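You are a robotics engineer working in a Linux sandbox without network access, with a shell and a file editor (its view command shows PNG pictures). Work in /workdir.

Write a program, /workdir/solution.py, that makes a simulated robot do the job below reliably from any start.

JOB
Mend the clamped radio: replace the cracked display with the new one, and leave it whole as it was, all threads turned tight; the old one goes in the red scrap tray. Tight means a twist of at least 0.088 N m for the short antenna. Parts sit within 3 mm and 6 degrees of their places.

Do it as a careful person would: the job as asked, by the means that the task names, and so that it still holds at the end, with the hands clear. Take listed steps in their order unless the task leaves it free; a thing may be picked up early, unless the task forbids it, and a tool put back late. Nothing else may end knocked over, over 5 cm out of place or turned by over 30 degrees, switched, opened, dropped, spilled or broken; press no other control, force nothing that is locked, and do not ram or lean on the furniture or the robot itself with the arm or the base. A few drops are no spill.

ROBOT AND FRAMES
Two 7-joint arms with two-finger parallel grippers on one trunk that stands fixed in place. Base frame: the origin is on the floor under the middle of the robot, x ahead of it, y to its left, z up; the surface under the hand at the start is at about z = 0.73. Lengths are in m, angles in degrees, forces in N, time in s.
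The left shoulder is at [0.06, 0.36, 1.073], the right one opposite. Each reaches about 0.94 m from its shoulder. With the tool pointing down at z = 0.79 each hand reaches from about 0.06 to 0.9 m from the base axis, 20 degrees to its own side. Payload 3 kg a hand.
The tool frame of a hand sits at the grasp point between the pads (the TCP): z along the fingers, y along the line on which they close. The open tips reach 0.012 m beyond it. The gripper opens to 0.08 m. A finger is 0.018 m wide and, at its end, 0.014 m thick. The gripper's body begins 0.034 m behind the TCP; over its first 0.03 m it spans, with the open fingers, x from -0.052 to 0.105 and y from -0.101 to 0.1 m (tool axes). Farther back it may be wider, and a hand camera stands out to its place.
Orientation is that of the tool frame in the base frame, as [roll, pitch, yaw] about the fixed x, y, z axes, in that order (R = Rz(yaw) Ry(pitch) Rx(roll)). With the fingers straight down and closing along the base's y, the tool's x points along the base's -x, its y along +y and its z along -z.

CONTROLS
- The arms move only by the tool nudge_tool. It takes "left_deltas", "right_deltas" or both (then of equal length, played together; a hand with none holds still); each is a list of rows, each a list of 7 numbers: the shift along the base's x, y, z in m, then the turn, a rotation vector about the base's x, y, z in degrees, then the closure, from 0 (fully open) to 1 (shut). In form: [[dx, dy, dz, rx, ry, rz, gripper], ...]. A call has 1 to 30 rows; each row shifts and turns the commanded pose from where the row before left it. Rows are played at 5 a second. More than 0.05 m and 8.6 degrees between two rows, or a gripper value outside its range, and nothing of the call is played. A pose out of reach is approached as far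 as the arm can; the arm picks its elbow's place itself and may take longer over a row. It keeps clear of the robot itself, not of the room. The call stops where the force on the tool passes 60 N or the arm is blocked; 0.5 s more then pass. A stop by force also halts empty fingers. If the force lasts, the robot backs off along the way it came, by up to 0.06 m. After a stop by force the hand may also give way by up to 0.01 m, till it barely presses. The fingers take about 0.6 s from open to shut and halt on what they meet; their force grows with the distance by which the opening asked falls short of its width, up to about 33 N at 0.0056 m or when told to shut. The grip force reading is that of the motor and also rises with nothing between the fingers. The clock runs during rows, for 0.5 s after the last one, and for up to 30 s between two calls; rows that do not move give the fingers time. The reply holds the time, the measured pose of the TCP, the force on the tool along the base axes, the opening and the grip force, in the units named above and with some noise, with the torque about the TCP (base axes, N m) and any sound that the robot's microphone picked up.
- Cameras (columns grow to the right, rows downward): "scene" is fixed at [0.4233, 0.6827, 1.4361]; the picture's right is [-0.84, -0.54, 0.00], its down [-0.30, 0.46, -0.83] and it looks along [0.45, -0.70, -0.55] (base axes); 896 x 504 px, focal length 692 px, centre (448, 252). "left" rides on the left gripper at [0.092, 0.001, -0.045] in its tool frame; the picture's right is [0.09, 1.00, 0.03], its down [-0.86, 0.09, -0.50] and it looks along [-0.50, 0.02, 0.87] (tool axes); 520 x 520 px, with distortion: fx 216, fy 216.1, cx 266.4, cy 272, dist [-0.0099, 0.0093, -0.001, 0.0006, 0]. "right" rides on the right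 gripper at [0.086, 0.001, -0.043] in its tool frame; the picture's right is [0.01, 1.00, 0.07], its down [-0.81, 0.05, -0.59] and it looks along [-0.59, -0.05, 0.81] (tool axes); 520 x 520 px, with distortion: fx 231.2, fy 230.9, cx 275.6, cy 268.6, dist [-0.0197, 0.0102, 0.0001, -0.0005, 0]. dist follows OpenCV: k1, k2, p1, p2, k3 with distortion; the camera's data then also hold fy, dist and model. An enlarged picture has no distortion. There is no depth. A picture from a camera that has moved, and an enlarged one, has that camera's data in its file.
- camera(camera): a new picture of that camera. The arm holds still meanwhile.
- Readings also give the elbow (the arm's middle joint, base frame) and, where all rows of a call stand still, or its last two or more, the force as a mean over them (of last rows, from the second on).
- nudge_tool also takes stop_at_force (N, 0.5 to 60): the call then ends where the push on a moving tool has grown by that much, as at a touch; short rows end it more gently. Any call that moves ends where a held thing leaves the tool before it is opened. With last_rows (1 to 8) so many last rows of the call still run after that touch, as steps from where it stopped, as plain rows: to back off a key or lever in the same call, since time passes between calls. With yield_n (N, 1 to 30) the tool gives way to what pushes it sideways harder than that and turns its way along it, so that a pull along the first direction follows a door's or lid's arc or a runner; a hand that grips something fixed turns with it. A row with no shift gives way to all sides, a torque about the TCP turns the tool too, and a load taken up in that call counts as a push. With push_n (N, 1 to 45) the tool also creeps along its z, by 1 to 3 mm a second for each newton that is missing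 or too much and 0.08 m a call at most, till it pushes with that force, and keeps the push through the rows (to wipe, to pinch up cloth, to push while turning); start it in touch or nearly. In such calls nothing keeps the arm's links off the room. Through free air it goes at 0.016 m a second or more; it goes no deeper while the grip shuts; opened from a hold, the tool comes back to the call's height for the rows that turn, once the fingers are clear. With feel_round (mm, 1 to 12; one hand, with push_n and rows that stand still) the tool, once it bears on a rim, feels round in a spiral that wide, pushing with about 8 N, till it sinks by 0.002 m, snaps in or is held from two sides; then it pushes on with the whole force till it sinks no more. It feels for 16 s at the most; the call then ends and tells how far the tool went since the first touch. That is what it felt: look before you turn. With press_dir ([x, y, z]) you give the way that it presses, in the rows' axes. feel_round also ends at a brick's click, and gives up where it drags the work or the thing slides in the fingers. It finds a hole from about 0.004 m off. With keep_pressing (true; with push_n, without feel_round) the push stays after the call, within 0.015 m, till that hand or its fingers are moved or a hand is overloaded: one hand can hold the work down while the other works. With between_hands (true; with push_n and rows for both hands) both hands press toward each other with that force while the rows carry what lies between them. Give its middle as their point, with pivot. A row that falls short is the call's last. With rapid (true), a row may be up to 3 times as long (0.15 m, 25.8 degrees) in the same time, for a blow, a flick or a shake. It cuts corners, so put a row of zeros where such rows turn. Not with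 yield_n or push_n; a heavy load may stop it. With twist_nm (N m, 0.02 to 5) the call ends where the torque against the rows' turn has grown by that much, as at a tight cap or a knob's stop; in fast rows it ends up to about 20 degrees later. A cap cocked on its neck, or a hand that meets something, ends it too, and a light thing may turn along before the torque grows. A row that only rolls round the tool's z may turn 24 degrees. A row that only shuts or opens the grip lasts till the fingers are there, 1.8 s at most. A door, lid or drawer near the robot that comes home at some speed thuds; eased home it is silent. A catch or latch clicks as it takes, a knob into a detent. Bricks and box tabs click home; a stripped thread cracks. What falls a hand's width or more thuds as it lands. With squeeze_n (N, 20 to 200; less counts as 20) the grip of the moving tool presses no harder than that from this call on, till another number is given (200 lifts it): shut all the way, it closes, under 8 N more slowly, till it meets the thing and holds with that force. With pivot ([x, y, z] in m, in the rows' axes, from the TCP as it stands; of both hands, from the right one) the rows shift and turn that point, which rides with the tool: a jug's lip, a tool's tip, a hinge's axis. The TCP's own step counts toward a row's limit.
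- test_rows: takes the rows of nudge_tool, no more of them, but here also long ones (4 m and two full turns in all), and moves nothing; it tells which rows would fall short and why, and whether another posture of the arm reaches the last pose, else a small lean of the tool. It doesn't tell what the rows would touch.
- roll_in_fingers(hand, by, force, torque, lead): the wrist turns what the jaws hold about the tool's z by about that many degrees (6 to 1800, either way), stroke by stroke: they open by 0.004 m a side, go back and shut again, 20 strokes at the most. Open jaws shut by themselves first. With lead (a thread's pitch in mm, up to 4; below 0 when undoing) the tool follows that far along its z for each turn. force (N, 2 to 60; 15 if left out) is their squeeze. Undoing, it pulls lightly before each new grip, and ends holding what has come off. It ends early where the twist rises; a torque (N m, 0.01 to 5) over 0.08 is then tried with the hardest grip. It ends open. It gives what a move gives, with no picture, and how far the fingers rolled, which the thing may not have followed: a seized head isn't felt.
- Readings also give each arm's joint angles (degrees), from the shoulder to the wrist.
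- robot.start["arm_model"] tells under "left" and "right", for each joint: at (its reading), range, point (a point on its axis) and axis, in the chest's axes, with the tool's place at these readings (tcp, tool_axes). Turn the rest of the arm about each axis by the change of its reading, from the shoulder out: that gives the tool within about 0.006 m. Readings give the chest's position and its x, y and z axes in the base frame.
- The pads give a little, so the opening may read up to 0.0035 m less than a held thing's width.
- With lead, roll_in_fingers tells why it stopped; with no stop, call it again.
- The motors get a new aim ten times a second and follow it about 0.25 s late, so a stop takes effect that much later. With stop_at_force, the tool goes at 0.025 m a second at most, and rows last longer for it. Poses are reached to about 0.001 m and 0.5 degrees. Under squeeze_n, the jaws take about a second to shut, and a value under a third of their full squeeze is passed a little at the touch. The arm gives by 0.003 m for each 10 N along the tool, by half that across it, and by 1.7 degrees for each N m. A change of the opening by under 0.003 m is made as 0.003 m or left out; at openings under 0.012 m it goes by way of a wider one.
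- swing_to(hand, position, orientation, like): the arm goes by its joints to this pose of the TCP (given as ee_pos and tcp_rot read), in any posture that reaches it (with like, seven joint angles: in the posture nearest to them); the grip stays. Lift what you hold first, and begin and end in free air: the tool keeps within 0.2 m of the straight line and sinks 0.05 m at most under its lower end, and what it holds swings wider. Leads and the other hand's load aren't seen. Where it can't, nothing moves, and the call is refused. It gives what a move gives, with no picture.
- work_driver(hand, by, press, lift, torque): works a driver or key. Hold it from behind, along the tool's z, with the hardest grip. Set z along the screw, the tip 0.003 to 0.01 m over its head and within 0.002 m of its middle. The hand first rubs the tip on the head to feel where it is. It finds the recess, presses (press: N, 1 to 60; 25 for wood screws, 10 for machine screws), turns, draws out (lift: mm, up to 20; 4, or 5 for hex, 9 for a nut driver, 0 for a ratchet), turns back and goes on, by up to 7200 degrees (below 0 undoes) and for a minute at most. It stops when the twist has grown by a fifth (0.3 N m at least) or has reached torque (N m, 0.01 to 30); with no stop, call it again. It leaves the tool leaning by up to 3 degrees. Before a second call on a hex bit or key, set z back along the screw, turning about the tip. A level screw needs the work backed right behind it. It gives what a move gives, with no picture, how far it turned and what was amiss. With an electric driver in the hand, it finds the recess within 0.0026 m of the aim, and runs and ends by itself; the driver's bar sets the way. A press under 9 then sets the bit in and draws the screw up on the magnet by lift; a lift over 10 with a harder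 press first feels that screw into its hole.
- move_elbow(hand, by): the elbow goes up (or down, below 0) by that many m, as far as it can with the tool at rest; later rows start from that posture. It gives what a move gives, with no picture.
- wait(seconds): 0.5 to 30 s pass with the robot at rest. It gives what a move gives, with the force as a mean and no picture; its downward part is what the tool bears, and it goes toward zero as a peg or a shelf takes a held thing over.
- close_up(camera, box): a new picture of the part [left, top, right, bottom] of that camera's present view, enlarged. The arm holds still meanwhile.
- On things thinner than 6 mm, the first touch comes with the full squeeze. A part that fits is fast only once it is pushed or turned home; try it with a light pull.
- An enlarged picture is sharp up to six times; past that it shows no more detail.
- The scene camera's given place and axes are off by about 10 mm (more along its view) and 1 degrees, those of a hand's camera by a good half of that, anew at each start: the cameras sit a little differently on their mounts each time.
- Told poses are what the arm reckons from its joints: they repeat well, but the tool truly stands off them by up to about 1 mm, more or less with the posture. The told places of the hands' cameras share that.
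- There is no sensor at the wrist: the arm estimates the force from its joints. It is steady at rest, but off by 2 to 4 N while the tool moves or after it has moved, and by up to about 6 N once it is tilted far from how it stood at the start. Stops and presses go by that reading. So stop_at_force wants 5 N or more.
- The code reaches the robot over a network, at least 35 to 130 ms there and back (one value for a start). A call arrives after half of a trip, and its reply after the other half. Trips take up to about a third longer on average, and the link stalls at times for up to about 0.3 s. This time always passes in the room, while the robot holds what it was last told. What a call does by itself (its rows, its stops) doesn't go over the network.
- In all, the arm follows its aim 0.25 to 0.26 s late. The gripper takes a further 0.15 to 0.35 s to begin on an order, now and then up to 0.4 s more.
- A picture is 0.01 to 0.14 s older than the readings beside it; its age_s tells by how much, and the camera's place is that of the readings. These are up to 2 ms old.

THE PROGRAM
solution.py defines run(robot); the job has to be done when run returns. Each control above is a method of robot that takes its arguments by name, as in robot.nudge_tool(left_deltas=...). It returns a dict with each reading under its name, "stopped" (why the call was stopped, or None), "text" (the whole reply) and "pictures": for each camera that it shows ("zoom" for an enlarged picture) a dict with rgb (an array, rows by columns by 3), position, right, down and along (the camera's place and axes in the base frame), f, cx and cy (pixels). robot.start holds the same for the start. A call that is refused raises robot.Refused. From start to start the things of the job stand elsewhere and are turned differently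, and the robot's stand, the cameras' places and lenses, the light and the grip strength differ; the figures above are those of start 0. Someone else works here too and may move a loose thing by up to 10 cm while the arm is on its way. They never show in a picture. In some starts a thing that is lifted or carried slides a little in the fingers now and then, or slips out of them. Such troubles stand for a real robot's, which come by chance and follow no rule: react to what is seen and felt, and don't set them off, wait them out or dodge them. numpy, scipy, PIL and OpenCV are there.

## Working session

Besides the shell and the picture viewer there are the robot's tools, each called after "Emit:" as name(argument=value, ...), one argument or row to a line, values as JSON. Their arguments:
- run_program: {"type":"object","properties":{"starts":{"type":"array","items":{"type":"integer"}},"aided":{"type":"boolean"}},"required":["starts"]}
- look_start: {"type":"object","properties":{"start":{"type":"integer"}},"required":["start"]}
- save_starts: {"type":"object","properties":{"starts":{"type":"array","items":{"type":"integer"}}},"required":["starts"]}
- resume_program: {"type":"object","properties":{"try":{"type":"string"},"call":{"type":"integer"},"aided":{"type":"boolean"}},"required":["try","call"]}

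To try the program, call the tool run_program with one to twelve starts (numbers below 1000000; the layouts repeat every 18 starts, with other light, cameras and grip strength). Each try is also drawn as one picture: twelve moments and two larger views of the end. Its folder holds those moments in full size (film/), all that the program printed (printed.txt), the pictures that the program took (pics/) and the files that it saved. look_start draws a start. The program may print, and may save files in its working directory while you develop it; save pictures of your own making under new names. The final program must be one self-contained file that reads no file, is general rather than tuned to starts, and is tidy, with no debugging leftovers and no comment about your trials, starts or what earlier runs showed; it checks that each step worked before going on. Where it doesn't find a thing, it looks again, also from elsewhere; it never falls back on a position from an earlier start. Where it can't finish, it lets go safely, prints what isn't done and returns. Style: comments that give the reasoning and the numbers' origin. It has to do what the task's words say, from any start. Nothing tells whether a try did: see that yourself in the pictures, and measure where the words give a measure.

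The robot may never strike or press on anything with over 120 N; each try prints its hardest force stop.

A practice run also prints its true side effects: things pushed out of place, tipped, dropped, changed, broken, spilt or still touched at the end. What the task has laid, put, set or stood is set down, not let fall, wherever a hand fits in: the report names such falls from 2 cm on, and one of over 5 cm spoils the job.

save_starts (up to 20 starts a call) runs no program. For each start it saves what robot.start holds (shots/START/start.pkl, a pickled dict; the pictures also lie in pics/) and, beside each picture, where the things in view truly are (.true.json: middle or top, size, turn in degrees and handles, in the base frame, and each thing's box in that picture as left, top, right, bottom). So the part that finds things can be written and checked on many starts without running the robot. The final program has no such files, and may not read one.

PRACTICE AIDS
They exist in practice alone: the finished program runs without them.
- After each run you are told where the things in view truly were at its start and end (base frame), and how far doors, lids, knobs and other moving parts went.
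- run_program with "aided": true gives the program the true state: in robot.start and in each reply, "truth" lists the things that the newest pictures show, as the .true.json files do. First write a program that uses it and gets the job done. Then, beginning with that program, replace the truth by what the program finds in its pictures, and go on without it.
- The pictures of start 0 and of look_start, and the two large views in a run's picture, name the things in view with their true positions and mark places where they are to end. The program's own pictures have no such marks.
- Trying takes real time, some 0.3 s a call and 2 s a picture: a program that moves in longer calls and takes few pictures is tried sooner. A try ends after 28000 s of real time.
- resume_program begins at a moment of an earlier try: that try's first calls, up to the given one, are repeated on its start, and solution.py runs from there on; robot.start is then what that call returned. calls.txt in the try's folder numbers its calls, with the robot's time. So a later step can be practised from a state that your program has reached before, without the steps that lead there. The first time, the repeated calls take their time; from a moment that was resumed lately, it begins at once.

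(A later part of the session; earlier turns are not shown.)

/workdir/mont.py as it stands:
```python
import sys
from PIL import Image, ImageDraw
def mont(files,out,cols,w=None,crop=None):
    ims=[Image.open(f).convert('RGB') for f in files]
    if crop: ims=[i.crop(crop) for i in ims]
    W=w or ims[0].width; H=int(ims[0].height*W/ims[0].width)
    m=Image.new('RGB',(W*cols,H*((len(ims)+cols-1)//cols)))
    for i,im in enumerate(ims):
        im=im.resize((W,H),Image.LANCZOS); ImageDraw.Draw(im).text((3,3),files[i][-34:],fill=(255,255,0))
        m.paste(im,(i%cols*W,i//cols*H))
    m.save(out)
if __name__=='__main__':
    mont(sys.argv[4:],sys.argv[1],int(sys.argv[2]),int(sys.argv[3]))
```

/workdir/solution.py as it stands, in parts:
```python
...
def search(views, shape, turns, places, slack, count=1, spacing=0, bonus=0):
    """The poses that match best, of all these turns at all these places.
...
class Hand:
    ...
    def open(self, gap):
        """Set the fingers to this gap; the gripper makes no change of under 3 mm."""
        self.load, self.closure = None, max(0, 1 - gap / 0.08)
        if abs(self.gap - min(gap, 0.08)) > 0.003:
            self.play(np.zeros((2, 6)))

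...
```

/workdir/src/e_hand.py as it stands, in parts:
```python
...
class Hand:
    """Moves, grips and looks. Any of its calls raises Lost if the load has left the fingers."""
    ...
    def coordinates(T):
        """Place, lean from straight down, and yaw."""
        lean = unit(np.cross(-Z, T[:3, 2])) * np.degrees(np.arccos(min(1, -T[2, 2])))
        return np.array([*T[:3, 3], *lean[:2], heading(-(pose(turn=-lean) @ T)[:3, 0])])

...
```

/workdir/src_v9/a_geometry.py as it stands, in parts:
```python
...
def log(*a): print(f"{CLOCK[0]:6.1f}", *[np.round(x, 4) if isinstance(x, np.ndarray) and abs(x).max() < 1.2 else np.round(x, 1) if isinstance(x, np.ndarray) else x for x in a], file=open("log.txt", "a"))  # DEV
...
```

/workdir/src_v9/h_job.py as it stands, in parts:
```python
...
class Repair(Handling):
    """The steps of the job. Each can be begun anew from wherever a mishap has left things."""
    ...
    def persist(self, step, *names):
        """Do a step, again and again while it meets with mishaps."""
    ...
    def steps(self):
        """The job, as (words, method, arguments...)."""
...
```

```bash
cd /workdir; ls runs/041_start131; head -c 1500 runs/041_start131/calls.txt; cat tries.py | head -40
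```

```text
calls.txt
film
film.png
pics
printed.txt
solution.py
1 0.1 s test_rows
2 3.5 s nudge_tool
3 4.8 s swing_to
4 4.8 s test_rows
5 8.2 s nudge_tool
6 9.4 s swing_to
7 10.4 s nudge_tool
8 10.4 s camera
9 12.0 s nudge_tool
10 12.1 s close_up
11 13.7 s nudge_tool
12 13.8 s close_up
13 13.9 s close_up
14 14.2 s test_rows
15 17.2 s nudge_tool
16 17.3 s camera
17 17.4 s test_rows
18 20.0 s nudge_tool
19 20.0 s camera
20 20.1 s test_rows
21 22.9 s nudge_tool
22 22.9 s camera
23 23.0 s test_rows
24 25.2 s nudge_tool
25 25.3 s camera
26 25.4 s test_rows
27 27.9 s nudge_tool
28 28.0 s camera
29 36.9 s test_rows
30 40.1 s nudge_tool
31 41.0 s nudge_tool
32 41.1 s close_up
33 43.9 s nudge_tool
34 44.0 s close_up
35 46.6 s nudge_tool
36 46.6 s close_up
37 47.5 s test_rows
38 49.1 s nudge_tool
39 49.2 s test_rows
40 53.4 s nudge_tool
41 55.4 s nudge_tool
42 59.0 s nudge_tool
43 60.1 s nudge_tool
44 77.7 s test_rows
45 82.5 s nudge_tool
46 84.0 s swing_to
47 85.6 s nudge_tool
48 85.7 s close_up
49 85.8 s close_up
50 85.9 s close_up
51 85.9 s close_up
52 86.0 s close_up
53 86.1 s close_up
54 86.2 s test_rows
55 88.6 s nudge_tool
56 88.6 s close_up
57 88.7 s close_up
58 88.8 s close_up
59 88.9 s close_up
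60 89.0 s close_up
61 89.0 s test_rows
62 91.2 s nudge_tool
63 91.3 s close_up
64 91.4 s close_up
65 91.5 s close_up
66 91.5 s close_up
67 91.6 s close_up
68 91.7 s test_rows
69 94.6 s nudge_tool
70 94.7 s close_up
71 94.8 s close_up
72 94.9 s close_up
73 95.0 s close_up
74 95.0 s test_rows
75 97.8 s nudge_tool
76 97.8 s close_up
77 97.9 s close_upimport glob,sys,re
for run in sorted(glob.glob(f'runs/{sys.argv[1]}_*'),key=lambda r:int(r.split('start')[1])):
    L=open(run+'/log.txt').read(); out=[]
    for blk in L.split('=====')[1:]:
        if blk.startswith(' fit'): out.append(f"{blk.split()[2][:3]}:{blk.count(' slide ')}")
    print(run[5:],*out,'rec',L.count('RECOVER'),'t',L.strip().split('\n')[-1].split()[0],open(run+'/printed.txt').read().strip()[-400:].split('. Not done')[0][:110])
```

View /workdir/runs/041_start131/film.png

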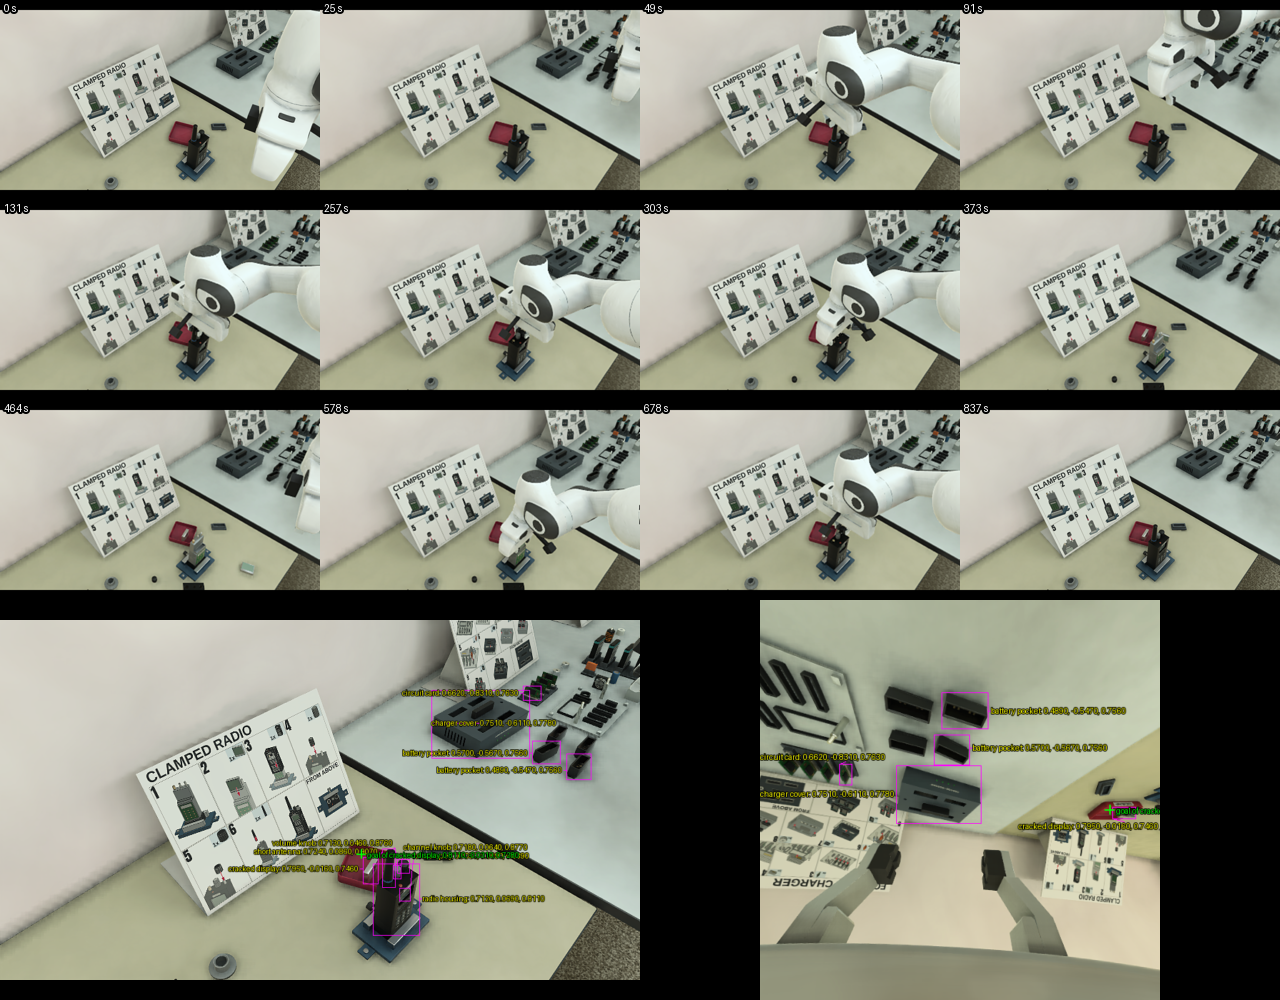

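```bash
cd /workdir
for s in $(seq 131 142); do echo -n "$s: cam "; grep camera runs/041_start$s/calls.txt | awk '{printf "%s ", int($2)}'; echo -n " | roll "; grep roll_in runs/041_start$s/calls.txt | awk '{printf "%s ", int($2)}'; echo; done; ls runs/041_start131/pics | grep png | tr '\n' ' '
```

```text
131: cam 10 17 20 22 25 28 373 437 440 442 445 447  | roll 199 230 782 815 827 
132: cam 9 16 19 22 25 27 631 634 637 640 644  | roll 205 250 764 799 812 
133: cam 10 18 21 24 26 29  | roll 211 243 698 721 734 
134: cam 8 15 18 21 23 26 370 400 403 406 408 411  | roll 193 226 725 760 772 
135: cam 9 16 19 22 25 27 262 265 268 270 273 397  | roll 190 221 742 754 
136: cam 8 15 18 21 23 26  | roll 197 229 724 748 760 
137: cam 10 17 21 24 26 29  | roll 201 218 607 618 
138: cam 10 18 21 24 27 30  | roll 209 227 651 663 
139: cam 8 15 18 21 23 26  | roll 203 222 590 603 
140: cam 10 17 20 23 26 28  | roll 201 233 625 659 671 
141: cam 10 17 20 23 26 28  | roll 208 227 615 627 
142: cam 10 17 20 23 25 28 479  | roll 211 229 778 789 
000_left.png 000_right.png 000_scene.png 009_left.png 011_zoom.png 014_zoom.png 015_zoom.png 018_left.png 022_left.png 025_left.png 029_left.png 032_left.png 037_zoom.png 040_zoom.png 042_zoom.png 058_zoom.png 059_zoom.png 060_zoom.png 061_zoom.png 062_zoom.png 063_zoom.png 066_zoom.png 067_zoom.png 068_zoom.png 069_zoom.png 070_zoom.png 074_zoom.png 075_zoom.png 076_zoom.png 077_zoom.png 078_zoom.png 081_zoom.png 082_zoom.png 083_zoom.png 084_zoom.png 088_zoom.png 089_zoom.png 090_zoom.png 091_zoom.png 092_zoom.png 114_zoom.png 118_zoom.png 124_zoom.png 135_zoom.png 139_zoom.png 145_zoom.png 154_zoom.png 159_zoom.png 164_zoom.png 180_zoom.png 184_zoom.png 189_zoom.png 203_zoom.png 211_zoom.png 212_zoom.png 217_zoom.png 226_right.png 228_zoom.png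 230_zoom.png 231_zoom.png 237_zoom.png 248_zoom.png 253_zoom.png 261_zoom.png 274_left.png 278_left.png 281_left.png 284_left.png 287_left.png 290_zoom.png 291_zoom.png 292_zoom.png 293_zoom.png 294_zoom.png 295_zoom.png 299_zoom.png 300_zoom.png 301_zoom.png 302_zoom.png 303_zoom.png 304_zoom.png 307_zoom.png 308_zoom.png 309_zoom.png 310_zoom.png 311_zoom.png 312_zoom.png 315_zoom.png 316_zoom.png 317_zoom.png 318_zoom.png 321_zoom.png 322_zoom.png 323_zoom.png 324_zoom.png 325_zoom.png 333_zoom.png 344_zoom.png 350_zoom.png 358_zoom.png 371_zoom.png 393_zoom.png 398_zoom.png 410_zoom.png 419_zoom.png 424_zoom.png 437_zoom.png 450_zoom.png 455_zoom.png 467_zoom.png 480_zoom.png 485_zoom.png 498_zoom.png 515_zoom.png 
```

```bash
cd /workdir && P=runs/041_start131/pics; python mont.py /tmp/a.png 4 400 $P/037_zoom.png $P/040_zoom.png $P/145_zoom.png $P/164_zoom.png $P/253_zoom.png $P/261_zoom.png $P/450_zoom.png $P/455_zoom.png $P/467_zoom.png $P/480_zoom.png $P/485_zoom.png $P/515_zoom.png; for s in 132 134 135; do echo; echo $s; ls runs/041_start$s/pics | grep png | sed 's/.png//; s/_zoom//' | tr '\n' ' '; done
```

```text
132
000_left 000_right 000_scene 008_left 010 013 014 017_left 021_left 024_left 028_left 031_left 036 039 041 057 058 059 060 061 062 065 067 068 069 070 071 074 075 076 077 078 082 083 084 085 086 089 090 091 092 093 115 119 125 136 140 145 155 159 165 180 184 190 204 209 210 215 225 237 242 247 261 269 274 286 295 300 313 338 343 355 381 387 400_left 403_left 406_left 409_left 414_left 417 418 419 420 421 422 425 426 427 428 429 430 433 434 435 436 437 438 441 442 443 444 447 448 449 450 451 458 471 488 
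134
000_left 000_right 000_scene 008_left 011 013 014 018_left 021_left 025_left 028_left 031_left 036 039 041 058 059 060 061 062 063 067 068 069 070 071 072 075 076 077 078 082 083 084 085 088 089 090 091 113 117 123 134 138 144 153 158 163 180 184 189 203 209 210 215 223_right 226 228 229 233 250_left 253_left 256_left 259_left 262_left 266 267 268 269 270 271 274 275 276 277 278 279 282 283 284 285 286 287 290 291 292 293 294 295 298 299 300 301 302 310 319 325 334 347 354 359 372 380 386 399 412 417 429 442 447 459 477 
135
000_left 000_right 000_scene 009_left 011 014 015 018_left 022_left 025_left 029_left 032_left 037 040 042 058 059 060 061 064 065 066 067 068 072 073 074 075 076 079 080 081 082 083 087 088 089 090 112 116 122 133 137 144_left 147_left 150_left 153_left 156_left 160 161 162 163 164 167 168 169 170 171 172 175 176 177 178 179 182 183 184 185 186 189 190 191 192 193 194 206 211 216 231 235 240 245 259 266 267 273 280_right 282 284 285 289 302 308 317 330 337 343 355 364 369 381 406 414 424 429 435 447 472 477 490 501 
```

View /tmp/a.png

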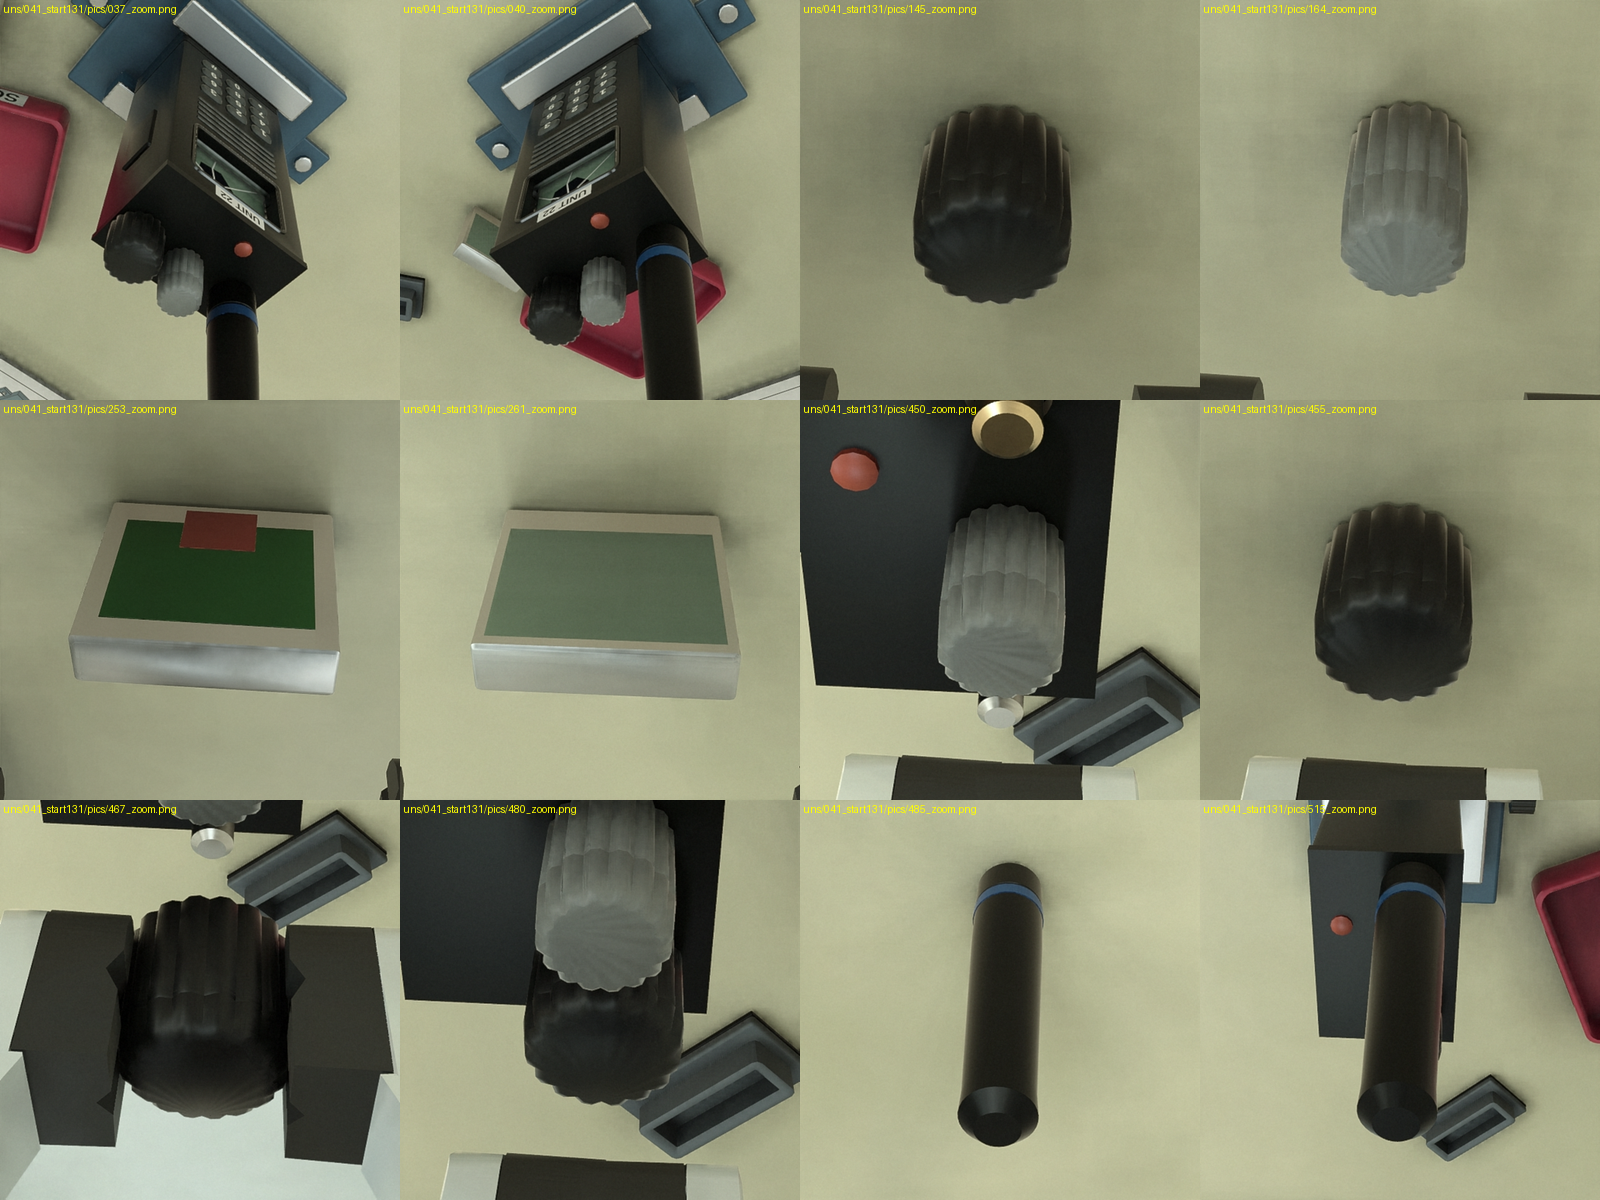

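```bash
cd /workdir && for r in runs/038_* runs/037_*; do echo -n "${r#runs/}: "; grep -E "(placing|pick) (channel|volume) knob" $r/log.txt | sed -E 's/^ *([0-9.]+) +(placing|pick) (c|v)[a-z]+ knob left \[[^]]*\] /\2 \3 /' | tr -s ' ' | tr '\n' ';'; echo; done; cat runs/041_start133/printed.txt
```

```text
038_start107: placing v [ 0. 0. -90.];placing c [ 0. 0. -90.];pick c [ -0. -0. -90.];pick v [ -0. 0. -90.];
038_start108: placing v [ 0. 0. -60.];placing c [-0. 0. 30.];pick c [-0. 0. 30.];pick v [ -0. -0. -60.];
038_start109: placing v [ 0. -0. -105.];placing c [ 0. 0. -75.];pick c [ 0. 0. -75.];pick v [ 0. 0. -105.];
038_start110: placing v [ -0. 0. -135.];placing c [ -0. -0. -75.];pick c [ -0. 0. -75.];pick v [ 0. 0. -135.];
038_start111: placing v [ 0. 0. -60.];placing c [ 0. 0. -90.];pick c [ 0. 0. -90.];pick v [ -0. -0. -60.];
038_start112: placing v [ 0. -0. -120.];placing c [ 0. 0. -60.];pick c [ -0. 0. -60.];pick v [ -0. 0. -120.];
038_start113: placing v [ 0. 0. -75.];placing c [ 0. 0. -90.];pick c [ -0. 0. -90.];pick v [ -0. 0. -75.];
038_start114: placing v [ 0. 0. -60.];placing c [ 0. 0. -60.];pick c [ -0. 0. -60.];pick v [ 0. 0. -60.];
038_start115: placing v [ 0. -0. -75.];placing c [ 0. 0. -45.];pick c [ -0. -0. -45.];pick v [ 0. 0. -75.];
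038_start116: placing v [ 0. 0. -60.];placing c [ 0. 0. -60.];pick c [ -0. -0. -60.];pick v [ -0. -0. -60.];
038_start117: placing v [ -0. -0. -60.];placing c [ 0. 0. -60.];pick c [ -0. -0. -60.];pick v [ 0. -0. -60.];
038_start118: placing v [ -0. -0. -45.];placing c [-0. 0. 30.];pick c [ 0. 0. 30.];pick v [ 0. 0. -45.];
037_start100: placing v [ 0. 0. -30.];placing c [ 0. 0. -15.];pick c [ -0. 0. -15.];pick v [ -0. -0. -30.];
037_start101: placing v [ -0. -0. -60.];placing c [ 0. 0. -45.];pick c [ -0. 0. -45.];pick v [ 0. -0. -60.];
037_start102: placing v [ 0. -0. -105.];placing c [-0. 0. 30.];pick c [ 0. -0. 30.];pick v [ -0. -0. -105.];pick v [ 0. -0. 56.];
037_start103: placing v [ 0. -0. -150.];placing c [-0. 0. 30.];pick c [ 0. 0. 30.];pick v [ -0. -0. -150.];
037_start104: placing v [ 0. -0. -120.];placing c [ 0. 0. -60.];pick c [ 0. 0. -60.];pick v [ 0. -0. -120.];
037_start105: placing v [ 0. -0. -120.];placing c [ 0. 0. -60.];pick c [ 0. 0. -60.];pick v [ -0. -0. -120.];pick v [ -0. -0. -60.];
037_start106: placing v [ 0. 0. -60.];placing c [ 0. 0. -30.];pick c [ -0. -0. -30.];pick v [ -0. -0. -60.];pick v [ -17. 10. -120.];placing v [-17. -10. -60.];pick v [ 0. -0. 30.];
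037_start107: placing v [ 0. -0. -90.];placing c [ 0. 0. -90.];
037_start96: placing v [ 0. 0. -60.];placing c [ -0. 0. -60.];pick c [ 0. 0. -60.];pick v [ -0. -0. -60.];
037_start97: placing v [ 0. -0. -90.];placing c [ 0. 0. -60.];pick c [ 0. -0. -60.];pick c [-20. 2. -95.];pick c [ -28. 10. -110.];pick c [-30. 2. -95.];pick c [-29. -6. -79.];pick v [ 0. -0. -0.];pick c [-47. 17. 70.];pick c [-50. 4. 85.];
037_start98: placing v [ 0. 0. -60.];placing c [ 0. 0. -60.];pick c [ -0. -0. -60.];pick v [ -0. 0. -60.];
037_start99: placing v [ -0. -0. -60.];placing c [ 0. 0. -60.];pick c [ 0. -0. -60.];pick v [ -0. 0. -60.];
The radio is mended.
```

```bash
cd /workdir && cat build.py; cat drop.py | head -60
```

```text
import glob,sys
s=''.join(open(f).read() for f in sorted(glob.glob('/workdir/src/*.py')))
if 'final' in sys.argv: s=''.join(l for l in s.splitlines(True) if not l.rstrip().endswith('# DEV'))
for a in sys.argv[1:]:
    if a.endswith('.py'): s+='\n\n'+open(a).read()
compile(s,'solution.py','exec'); open('/workdir/solution.py','w').write(s); print(len(s.splitlines()),'lines')


# ---- practice only: let go of parts on purpose, to exercise the recovery
TRUTH, GONE = {}, set()
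_read, _play, _close, _locate = Hand.read, Hand.play, Hand.close, Bench.locate
def truth(name):
    t = TRUTH.get({"housing": "radio housing", "antenna": "short antenna"}.get(name, name))
    return t and (t["centre"], t.get("tilt"), t.get("yaw"), t.get("foot_top_z"), t["when"])
def read(self, reply):
    for t in reply.get("truth") or []:
        TRUTH[t["name"]] = {**t, "when": reply.get("time_s")}
    return _read(self, reply)
def close(self, part, grip):
    self.budget = None
    _close(self, part, grip)
    first = part.name not in TAKEN; TAKEN.add(part.name)
    if part.name not in DROPPED and ("display" in part.name or not first or RNG.random() < 0.5):
        self.budget = RNG.uniform(0.03, 0.45) if part.name == "housing" else RNG.uniform(0.02, 0.36) if "display" in part.name else RNG.uniform(0.02, 0.33)
def play(self, rows, **options):
    if self.load and getattr(self, "budget", None) is not None:
        way = np.cumsum(np.linalg.norm(np.array(rows)[:, :3], axis=1))
        if way[-1] > self.budget and (not options or rows[0][2] > 0):
            k = int(np.searchsorted(way, self.budget)); part = self.load; self.budget = None
            self.load = None
            side = self.side + "_deltas"
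            first = self.deltas(rows[:k])[side]
            self.closure = max(0, 1 - (self.gap + 0.012) / 0.08)
            both = first + self.deltas(list(rows[k:k + 2]) + [np.zeros(6)])[side]
            if len(both) > 30:
                self.robot.nudge_tool(**{side: both[:-15][:30]})
                if both[30:-15]: self.robot.nudge_tool(**{side: both[30:-15]})
                both = both[-15:]
            self.read(self.robot.nudge_tool(**{side: both}))
            DROPPED.add(part.name); self.aim = self.T
            log("DROP", part.name, self.T[:3, 3])
            raise Lost(part, self)
        self.budget -= way[-1]
    return _play(self, rows, **options)
def locate(self, thing, near, views=None):
    keep("bench", self.frozen()); keep("near", near)
    try:
        _locate(self, thing, near, views)
    finally:
        log("TRUTH", thing.name, truth(thing.name), "found", None if thing.T is None else thing.middle)
        keep("truth", (thing.name, truth(thing.name)))
Hand.read, Hand.play, Hand.close, Bench.locate = read, play, close, locate
TAKEN, LAST = set(), None
def run(robot):
    global RNG, DROPPED
    RNG, DROPPED = np.random.default_rng(int(robot.start["pictures"]["left"]["rgb"].sum())), set()
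    repair = Repair(robot)
    for what, *step in repair.steps()[:LAST]:
        try:
            log("=====", what)
            if len(step) > 1 and step[1] in GONE: continue
            repair.persist(*([repair.put_on, step[1]] if what.startswith("fit") else step))
            if LAST == 6 and what.startswith("take off"):
                part = repair.parts[step[1]]
                repair.persist(lambda: (repair.fetch(part), repair.park(repair.left)))
                log("PARKED", part.name, truth(part.name), part.middle)
```

```bash
cd /workdir && cat > x_yaw.py <<'EOF'
# ---- practice only: follow the knobs' true yaw
_play, _roll = Hand.play, Repair.roll
STEP = [""]
def peek(hand, what):
    if "knob" in STEP[0] or "fit the antenna" in STEP[0]:
        reply = hand.robot.camera(camera="left")
        log("YAW", what, hand.T[:3, 3], round(hand.coordinates(hand.T)[5]), round(hand.gap, 4), hand.force,
            [(t["name"][:3], t.get("yaw")) for t in reply.get("truth") or [] if "knob" in t["name"]])
def play(self, rows, **options):
    out = _play(self, rows, **options)
    if self.side == "left": peek(self, "play")
    return out
def roll(self, part, by, **options):
    out = _roll(self, part, by, **options); peek(self.left, "roll"); return out
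Hand.play, Repair.roll = play, roll
def run(robot):
    repair = Repair(robot)
    for what, *step in repair.steps():
        log("=====", what); STEP[0] = what
        repair.persist(*step)
EOF
python build.py x_yaw.py
```

```text
2198 lines
```

Emit:
run_program(
  starts=[131,135,136],
  aided=true,
)

```text
start 131: the program ran to its end; ended at 866 s after 683 calls; force stops 0; side effects: none; picture: runs/042_start131/film.png
truly, at the start (base frame, m): new display middle [0.728, -0.049, 0.742], turned -177.0 degrees; radio housing middle [0.712, 0.068, 0.811], turned -105.0 degrees; channel knob middle [0.718, 0.064, 0.877], turned -105.0 degrees; volume knob middle [0.713, 0.046, 0.876], turned -105.0 degrees; short antenna middle [0.724, 0.086, 0.907], turned -105.0 degrees; cracked display middle [0.705, 0.07, 0.839], turned -105.0 degrees; red scrap tray top [0.812, -0.031, 0.728], turned -81.0 degrees
truly, at the end (base frame, m): new display middle [0.705, 0.07, 0.839], turned -105.0 degrees; radio housing middle [0.712, 0.068, 0.811], turned -105.0 degrees; channel knob middle [0.718, 0.064, 0.877], turned -105.0 degrees; volume knob middle [0.713, 0.046, 0.876], turned -74.0 degrees; short antenna middle [0.724, 0.086, 0.907], turned 89.0 degrees; cracked display middle [0.792, -0.018, 0.746], turned 60.0 degrees; red scrap tray top [0.81, -0.031, 0.728], turned -81.0 degrees; battery pocket middle [0.489, -0.547, 0.756], turned -105.0 degrees; battery pocket middle [0.57, -0.567, 0.756], turned -117.0 degrees; charger cover middle [0.751, -0.611, 0.778], turned -111.0 degrees; circuit card middle [0.662, -0.831, 0.763], turned -105.0 degrees

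start 135: the program ran to its end; ended at 889 s after 683 calls; force stops 0; side effects: none; picture: runs/042_start135/film.png
truly, at the start (base frame, m): new display middle [0.744, -0.113, 0.755], turned 58.0 degrees; radio housing middle [0.691, 0.044, 0.823], turned -80.0 degrees; channel knob middle [0.698, 0.043, 0.889], turned -80.0 degrees; volume knob middle [0.702, 0.025, 0.888], turned -80.0 degrees; short antenna middle [0.694, 0.065, 0.919], turned -80.0 degrees; cracked display middle [0.684, 0.042, 0.851], turned -80.0 degrees; red scrap tray top [0.817, 0.011, 0.741], turned -119.0 degrees; swab tube middle [0.662, 0.373, 0.774], turned -131.0 degrees; brush cap middle [0.501, 0.407, 0.758], turned 46.0 degrees; dusting brush middle [0.534, 0.476, 0.779], turned -114.0 degrees; air blower middle [0.756, 0.353, 0.792], turned -76.0 degrees
truly, at the end (base frame, m): radio housing middle [0.691, 0.044, 0.823], turned -79.0 degrees; channel knob middle [0.698, 0.043, 0.889], turned -79.0 degrees; volume knob middle [0.702, 0.025, 0.888], turned -80.0 degrees; short antenna middle [0.694, 0.065, 0.919], turned -136.0 degrees; cracked display middle [0.813, 0.032, 0.759], turned -135.0 degrees; red scrap tray top [0.818, 0.011, 0.741], turned -119.0 degrees; dusting brush middle [0.534, 0.476, 0.779], turned -114.0 degrees; bottle cap middle [0.413, 0.465, 0.75], turned 61.0 degrees; cleaning caddy middle [0.493, 0.633, 0.75], turned -81.0 degrees; brush cap middle [0.501, 0.407, 0.758], turned 46.0 degrees; tube cap middle [0.408, 0.392, 0.747], turned 101.0 degrees; cleaner bottle middle [0.668, 0.501, 0.784], turned -89.0 degrees; swab tube middle [0.662, 0.373, 0.774], turned -131.0 degrees; battery pocket middle [0.794, -0.626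, 0.757], turned -35.0 degrees; air blower middle [0.756, 0.353, 0.792], turned -76.0 degrees; duster middle [0.791, 0.682, 0.754], its own corners [[0.709, 0.618, 0.748], [0.687, 0.707, 0.744], [0.857, 0.682, 0.737], [0.838, 0.586, 0.737]], 26% lying open

start 136: the program ran to its end; ended at 761 s after 538 calls; force stops 0; side effects: none; picture: runs/042_start136/film.png
truly, at the start (base frame, m): new display middle [0.69, 0.045, 0.712], turned 107.0 degrees; radio housing middle [0.614, 0.153, 0.782], turned -79.0 degrees; channel knob middle [0.62, 0.152, 0.848], turned -79.0 degrees; volume knob middle [0.624, 0.134, 0.847], turned -79.0 degrees; short antenna middle [0.616, 0.174, 0.879], turned -79.0 degrees; cracked display middle [0.606, 0.151, 0.81], turned -79.0 degrees; red scrap tray top [0.62, -0.059, 0.697], turned -76.0 degrees; swab tube middle [0.521, 0.463, 0.728], turned -107.0 degrees; air blower middle [0.624, 0.497, 0.746], turned -65.0 degrees; brush cap middle [0.444, 0.478, 0.713], turned 99.0 degrees; dusting brush middle [0.532, 0.592, 0.734], turned -69.0 degrees; antenna holder middle [0.744, 0.443, 0.704], turned 110.0 degrees; tube cap middle [0.346, 0.509, 0.703], turned 155.0 degrees
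truly, at the end (base frame, m): radio housing middle [0.613, 0.153, 0.782], turned -79.0 degrees; channel knob middle [0.62, 0.152, 0.848], turned -79.0 degrees; volume knob middle [0.624, 0.134, 0.847], turned -78.0 degrees; short antenna middle [0.616, 0.174, 0.879], turned 169.0 degrees; cracked display middle [0.623, -0.058, 0.716], turned -120.0 degrees; red scrap tray top [0.622, -0.06, 0.697], turned -76.0 degrees; dusting brush middle [0.532, 0.592, 0.734], turned -69.0 degrees; cleaner bottle middle [0.604, 0.625, 0.738], turned -124.0 degrees; air blower middle [0.624, 0.497, 0.746], turned -65.0 degrees; battery pocket middle [0.695, -0.453, 0.761], turned -71.0 degrees; cleaning caddy middle [0.45, 0.778, 0.706], turned -85.0 degrees; battery pocket middle [0.777, -0.501, 0.761], turned -56.0 degrees; antenna holder middle [0.744, 0.443, 0.704], turned 110.0 degrees
```

```bash
cd /workdir && python build.py final && md5sum solution.py sol_v9.py runs/041_start131/solution.py
cat > t_y.py <<'EOF'
import sys,re,ast
for run in sys.argv[1:]:
    print('##',run); last={}
    for l in open(f'runs/{run}/log.txt'):
        if 'YAW' in l:
            now=dict(ast.literal_eval(l[l.rindex('['):]))
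            ch={k:(last.get(k),v) for k,v in now.items() if v is not None and (k not in last or abs((v-last[k]+180)%360-180)>2)}
            last.update({k:v for k,v in now.items() if v is not None})
            if ch: print(re.sub(' +',' ',l[:l.rindex('[')]),ch)
        elif re.search('=====|RECOVER|!!|slide|press|pick|placing',l): print(re.sub(' +',' ',l.strip())[:130])
EOF
python t_y.py 042_start131; grep -hE "RECOVER|!!" runs/042_start135/log.txt runs/042_start136/log.txt | cut -c1-140
```

```text
2123 lines
8ee20e49f74dd978e95083a579677441  solution.py
8ee20e49f74dd978e95083a579677441  sol_v9.py
8ee20e49f74dd978e95083a579677441  runs/041_start131/solution.py
## 042_start131
0.0 ===== find the radio, the tray and the new display
94.8 ===== take off the antenna
224.9 !! None it has come off its thread and is still held [0.7238 0.0859 0.9377]
226.9 placing antenna left [0.6706 0.3093 0.7827] [ 0. 0. -45.]
239.7 ===== take off the volume knob
 243.0 YAW play [0.713 0.0451 0.9159] -105 0.0266 [-0.4 0.3 -0.3]  {'cha': (None, -105.0), 'vol': (None, -105.0)}
254.2 !! pop None [0.7131 0.0453 0.9162]
254.2 placing volume knob left [0.8103 0.1995 0.739 ] [ 0. 0. -60.]
 258.6 YAW play [0.81 0.1989 0.773 ] -60 0.0179 [-0.2 0.4 -1. ]  {'vol': (-105.0, -60.0)}
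266.0 ===== take off the channel knob
278.8 !! pop None [0.7182 0.0647 0.9173]
278.8 placing channel knob left [0.75 0.2305 0.739 ] [ 0. 0. -90.]
 283.0 YAW play [0.7496 0.2304 0.7738] -90 0.014 [-0.1 -0.9 -0.6]  {'cha': (-105.0, -91.0)}
290.4 ===== take off the housing
315.6 placing housing left [0.66 0.2196 0.8245] [ 0. -0. -60.]
327.1 ===== put the cracked display in the tray
346.1 placing cracked display left [ 0.7915 -0.0162 0.7617] [ -5. -9. 150.]
368.0 ===== fit the new display
376.8 pick new display right [ 0.7295 -0.049 0.7571] [ 0. 0. 93.]
401.8 placing new display right [ 0.58 -0. 0.7577] [ 0. -0. 75.]
418.0 pick new display left [0.5812 0.0053 0.7571] [ -0. 0. -105.]
449.0 slide new display [0. 0.] [ 0.2 0.2 -0.2]
452.5 ===== fit the housing
452.5 pick housing left [0.6605 0.2198 0.8244] [ 0. -0. -60.]
485.9 slide housing [0. 0.] [ 0.7 -0.3 -0.2]
489.7 ===== fit the channel knob
489.7 pick channel knob left [0.7504 0.2304 0.7378] [ 0. 0. -90.]
 508.1 YAW play [0.7175 0.0643 0.9182] -105 0.014 [ 1.9 -0.1 -1.7]  {'cha': (-91.0, -105.0)}
516.1 slide channel knob [0. 0.] [0.4 0. 1. ]
527.6 !! snap stopped in row 18 (left hand): the force on the tool changed by as much as was asked; the [0.7185 0.0641 0.8986]
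527.6 press channel knob 48 1.3 2.7
528.4 ===== fit the volume knob
528.4 pick volume knob left [0.8088 0.1995 0.7378] [ 0. 0. -60.]
542.3 RECOVER the volume knob is not where it should be
581.6 pick volume knob left [0.8102 0.1155 0.7388] [-20. 0. 90.]
602.6 placing volume knob left [0.81 0.25 0.7397] [ 17. -10. -120.]
 612.7 YAW play [0.8102 0.2491 0.7757] -120 0.0174 [ 0.8 1.2 -1.8]  {'vol': (-59.0, 91.0)}
620.2 pick volume knob left [0.8107 0.2489 0.7378] [-0. -0. 60.]
 643.0 YAW play [0.7122 0.0453 0.9279] -105 0.0174 [ 0.2 1.5 -0.9]  {'vol': (90.0, -74.0)}
651.0 slide volume knob [0. 0.] [-0.7 -0.3 1.5]
662.3 !! snap stopped in row 19 (left hand): the force on the tool changed by as much as was asked; the [0.7138 0.0449 0.8957]
662.3 press volume knob 48 1.2 3.8
663.1 ===== fit the antenna
663.1 pick antenna left [0.6698 0.3107 0.7832] [ -0. -0. -45.]
681.5 !! thud stopped in row 14 (left hand): the held thing left the tool; the commanded pose is now the [0.7 0.1851 0.9611]
682.8 RECOVER the antenna is not where it should be
717.0 pick antenna left [0.6969 0.1938 0.7832] [ -0. -0. -64.]
747.6 slide antenna [0. 0.] [0.3 0.5 2.9]
843.5 !! None the twist at the wrist rose to the torque asked for [0.7239 0.0854 0.9274]
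855.8 !! None the twist at the wrist rose to the torque asked for [0.7238 0.0857 0.9275]
861.1 ===== take the hands away
 218.6 !! None it has come off its thread and is still held [0.6937 0.0651 0.9471]
 247.1 !! pop None [0.7018 0.0259 0.9284]
 270.2 !! pop None [0.6983 0.0435 0.928 ]
 311.1 !! None stopped in row 17 (left hand): the held thing left the tool; the commanded pose is now the [0.5895 0.1584 0.8712]
 312.5 RECOVER the housing is not where it should be
 633.4 !! snap stopped in row 19 (left hand): the force on the tool changed by as much as was asked; the  [0.6985 0.044  0.9106]
 670.1 !! snap stopped in row 19 (left hand): the force on the tool changed by as much as was asked; the  [0.7021 0.0253 0.9075]
 675.1 RECOVER the antenna is not where it should be
 867.0 !! None the twist at the wrist rose to the torque asked for [0.6943 0.0659 0.9363]
 879.4 !! None the twist at the wrist rose to the torque asked for [0.6943 0.0658 0.9364]
 301.5 !! None it has come off its thread and is still held [0.6161 0.1741 0.9084]
 331.3 !! pop None [0.6234 0.134  0.8902]
 356.5 !! pop None [0.6199 0.1531 0.8893]
 553.2 !! snap stopped in row 17 (left hand): the force on the tool changed by as much as was asked; the  [0.6212 0.1525 0.8695]
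 613.5 !! snap stopped in row 18 (left hand): the force on the tool changed by as much as was asked; the  [0.6251 0.1343 0.8667]
 737.3 !! None the twist at the wrist rose to the torque asked for [0.6155 0.1737 0.8974]
 749.2 !! None the twist at the wrist rose to the torque asked for [0.6155 0.1737 0.8973]
```

```bash
cd /workdir && R=runs/041_start; z(){ for n in "${@:2}"; do echo $R$1/pics/${n}_zoom.png; done; }
python mont.py /tmp/a.png 6 266 $(z 131 248 253 261 333 344 350) $(z 132 343 355 381 387 458 471) $(z 134 215 233 310 319 325 334) $(z 135 133 137 206 211 216 231)
for s in "131 405 440" "132 560 632" "134 372 402" "135 235 264"; do set -- $s; echo -n "$1: "; awk -v a=$2 -v b=$3 '$2>a&&$2<b{printf "%s:%s ",$2,substr($4,1,5)}' $R$1/calls.txt; echo; done
```

```text
131: 405.6:nudge 406.5:nudge 406.6:close 406.9:test_ 412.2:nudge 412.3:test_ 412.4:test_ 416.9:nudge 419.0:nudge 419.1:close 420.5:nudge 421.5:nudge 424.1:nudge 425.8:nudge 426.8:nudge 428.0:nudge 428.1:test_ 430.2:nudge 432.0:nudge 432.1:test_ 435.7:nudge 437.0:nudge 437.1:camer 437.2:test_ 439.9:nudge 
132: 560.1:close 561.6:nudge 562.6:nudge 565.0:nudge 566.4:nudge 567.4:nudge 568.6:nudge 568.8:test_ 572.8:nudge 573.6:nudge 575.2:nudge 576.2:nudge 576.4:close 577.4:nudge 579.1:nudge 580.3:nudge 581.1:nudge 582.1:nudge 583.5:nudge 584.6:nudge 585.4:nudge 586.4:nudge 587.8:nudge 589.0:nudge 589.8:nudge 590.8:nudge 592.1:nudge 593.8:nudge 594.9:nudge 595.8:nudge 597.2:nudge 598.6:nudge 599.6:nudge 601.0:nudge 601.8:nudge 605.9:nudge 606.7:nudge 606.8:close 607.0:test_ 607.1:test_ 609.8:nudge 611.2:nudge 611.3:close 613.0:nudge 614.0:nudge 617.4:nudge 619.6:nudge 620.6:nudge 621.8:nudge 622.0:test_ 625.9:nudge 627.1:nudge 627.2:test_ 630.2:nudge 631.7:nudge 631.8:camer 631.9:test_ 
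134: 373.5:nudge 373.6:close 373.6:close 374.0:test_ 378.3:nudge 380.4:nudge 380.4:close 382.0:nudge 382.9:nudge 385.3:nudge 387.2:nudge 388.2:nudge 389.4:nudge 389.4:test_ 389.6:test_ 390.0:nudge 391.3:nudge 391.4:test_ 396.9:nudge 397.0:test_ 399.4:nudge 400.7:nudge 400.8:camer 400.8:test_ 
135: 235.8:nudge 236.9:nudge 237.0:close 237.1:test_ 239.8:nudge 241.0:nudge 241.9:nudge 244.3:nudge 245.6:nudge 246.6:nudge 247.5:nudge 249.8:nudge 249.9:close 250.0:test_ 250.1:test_ 253.8:nudge 253.9:close 255.6:nudge 257.0:nudge 257.0:test_ 261.0:nudge 262.7:nudge 262.8:camer 262.8:test_ 
```

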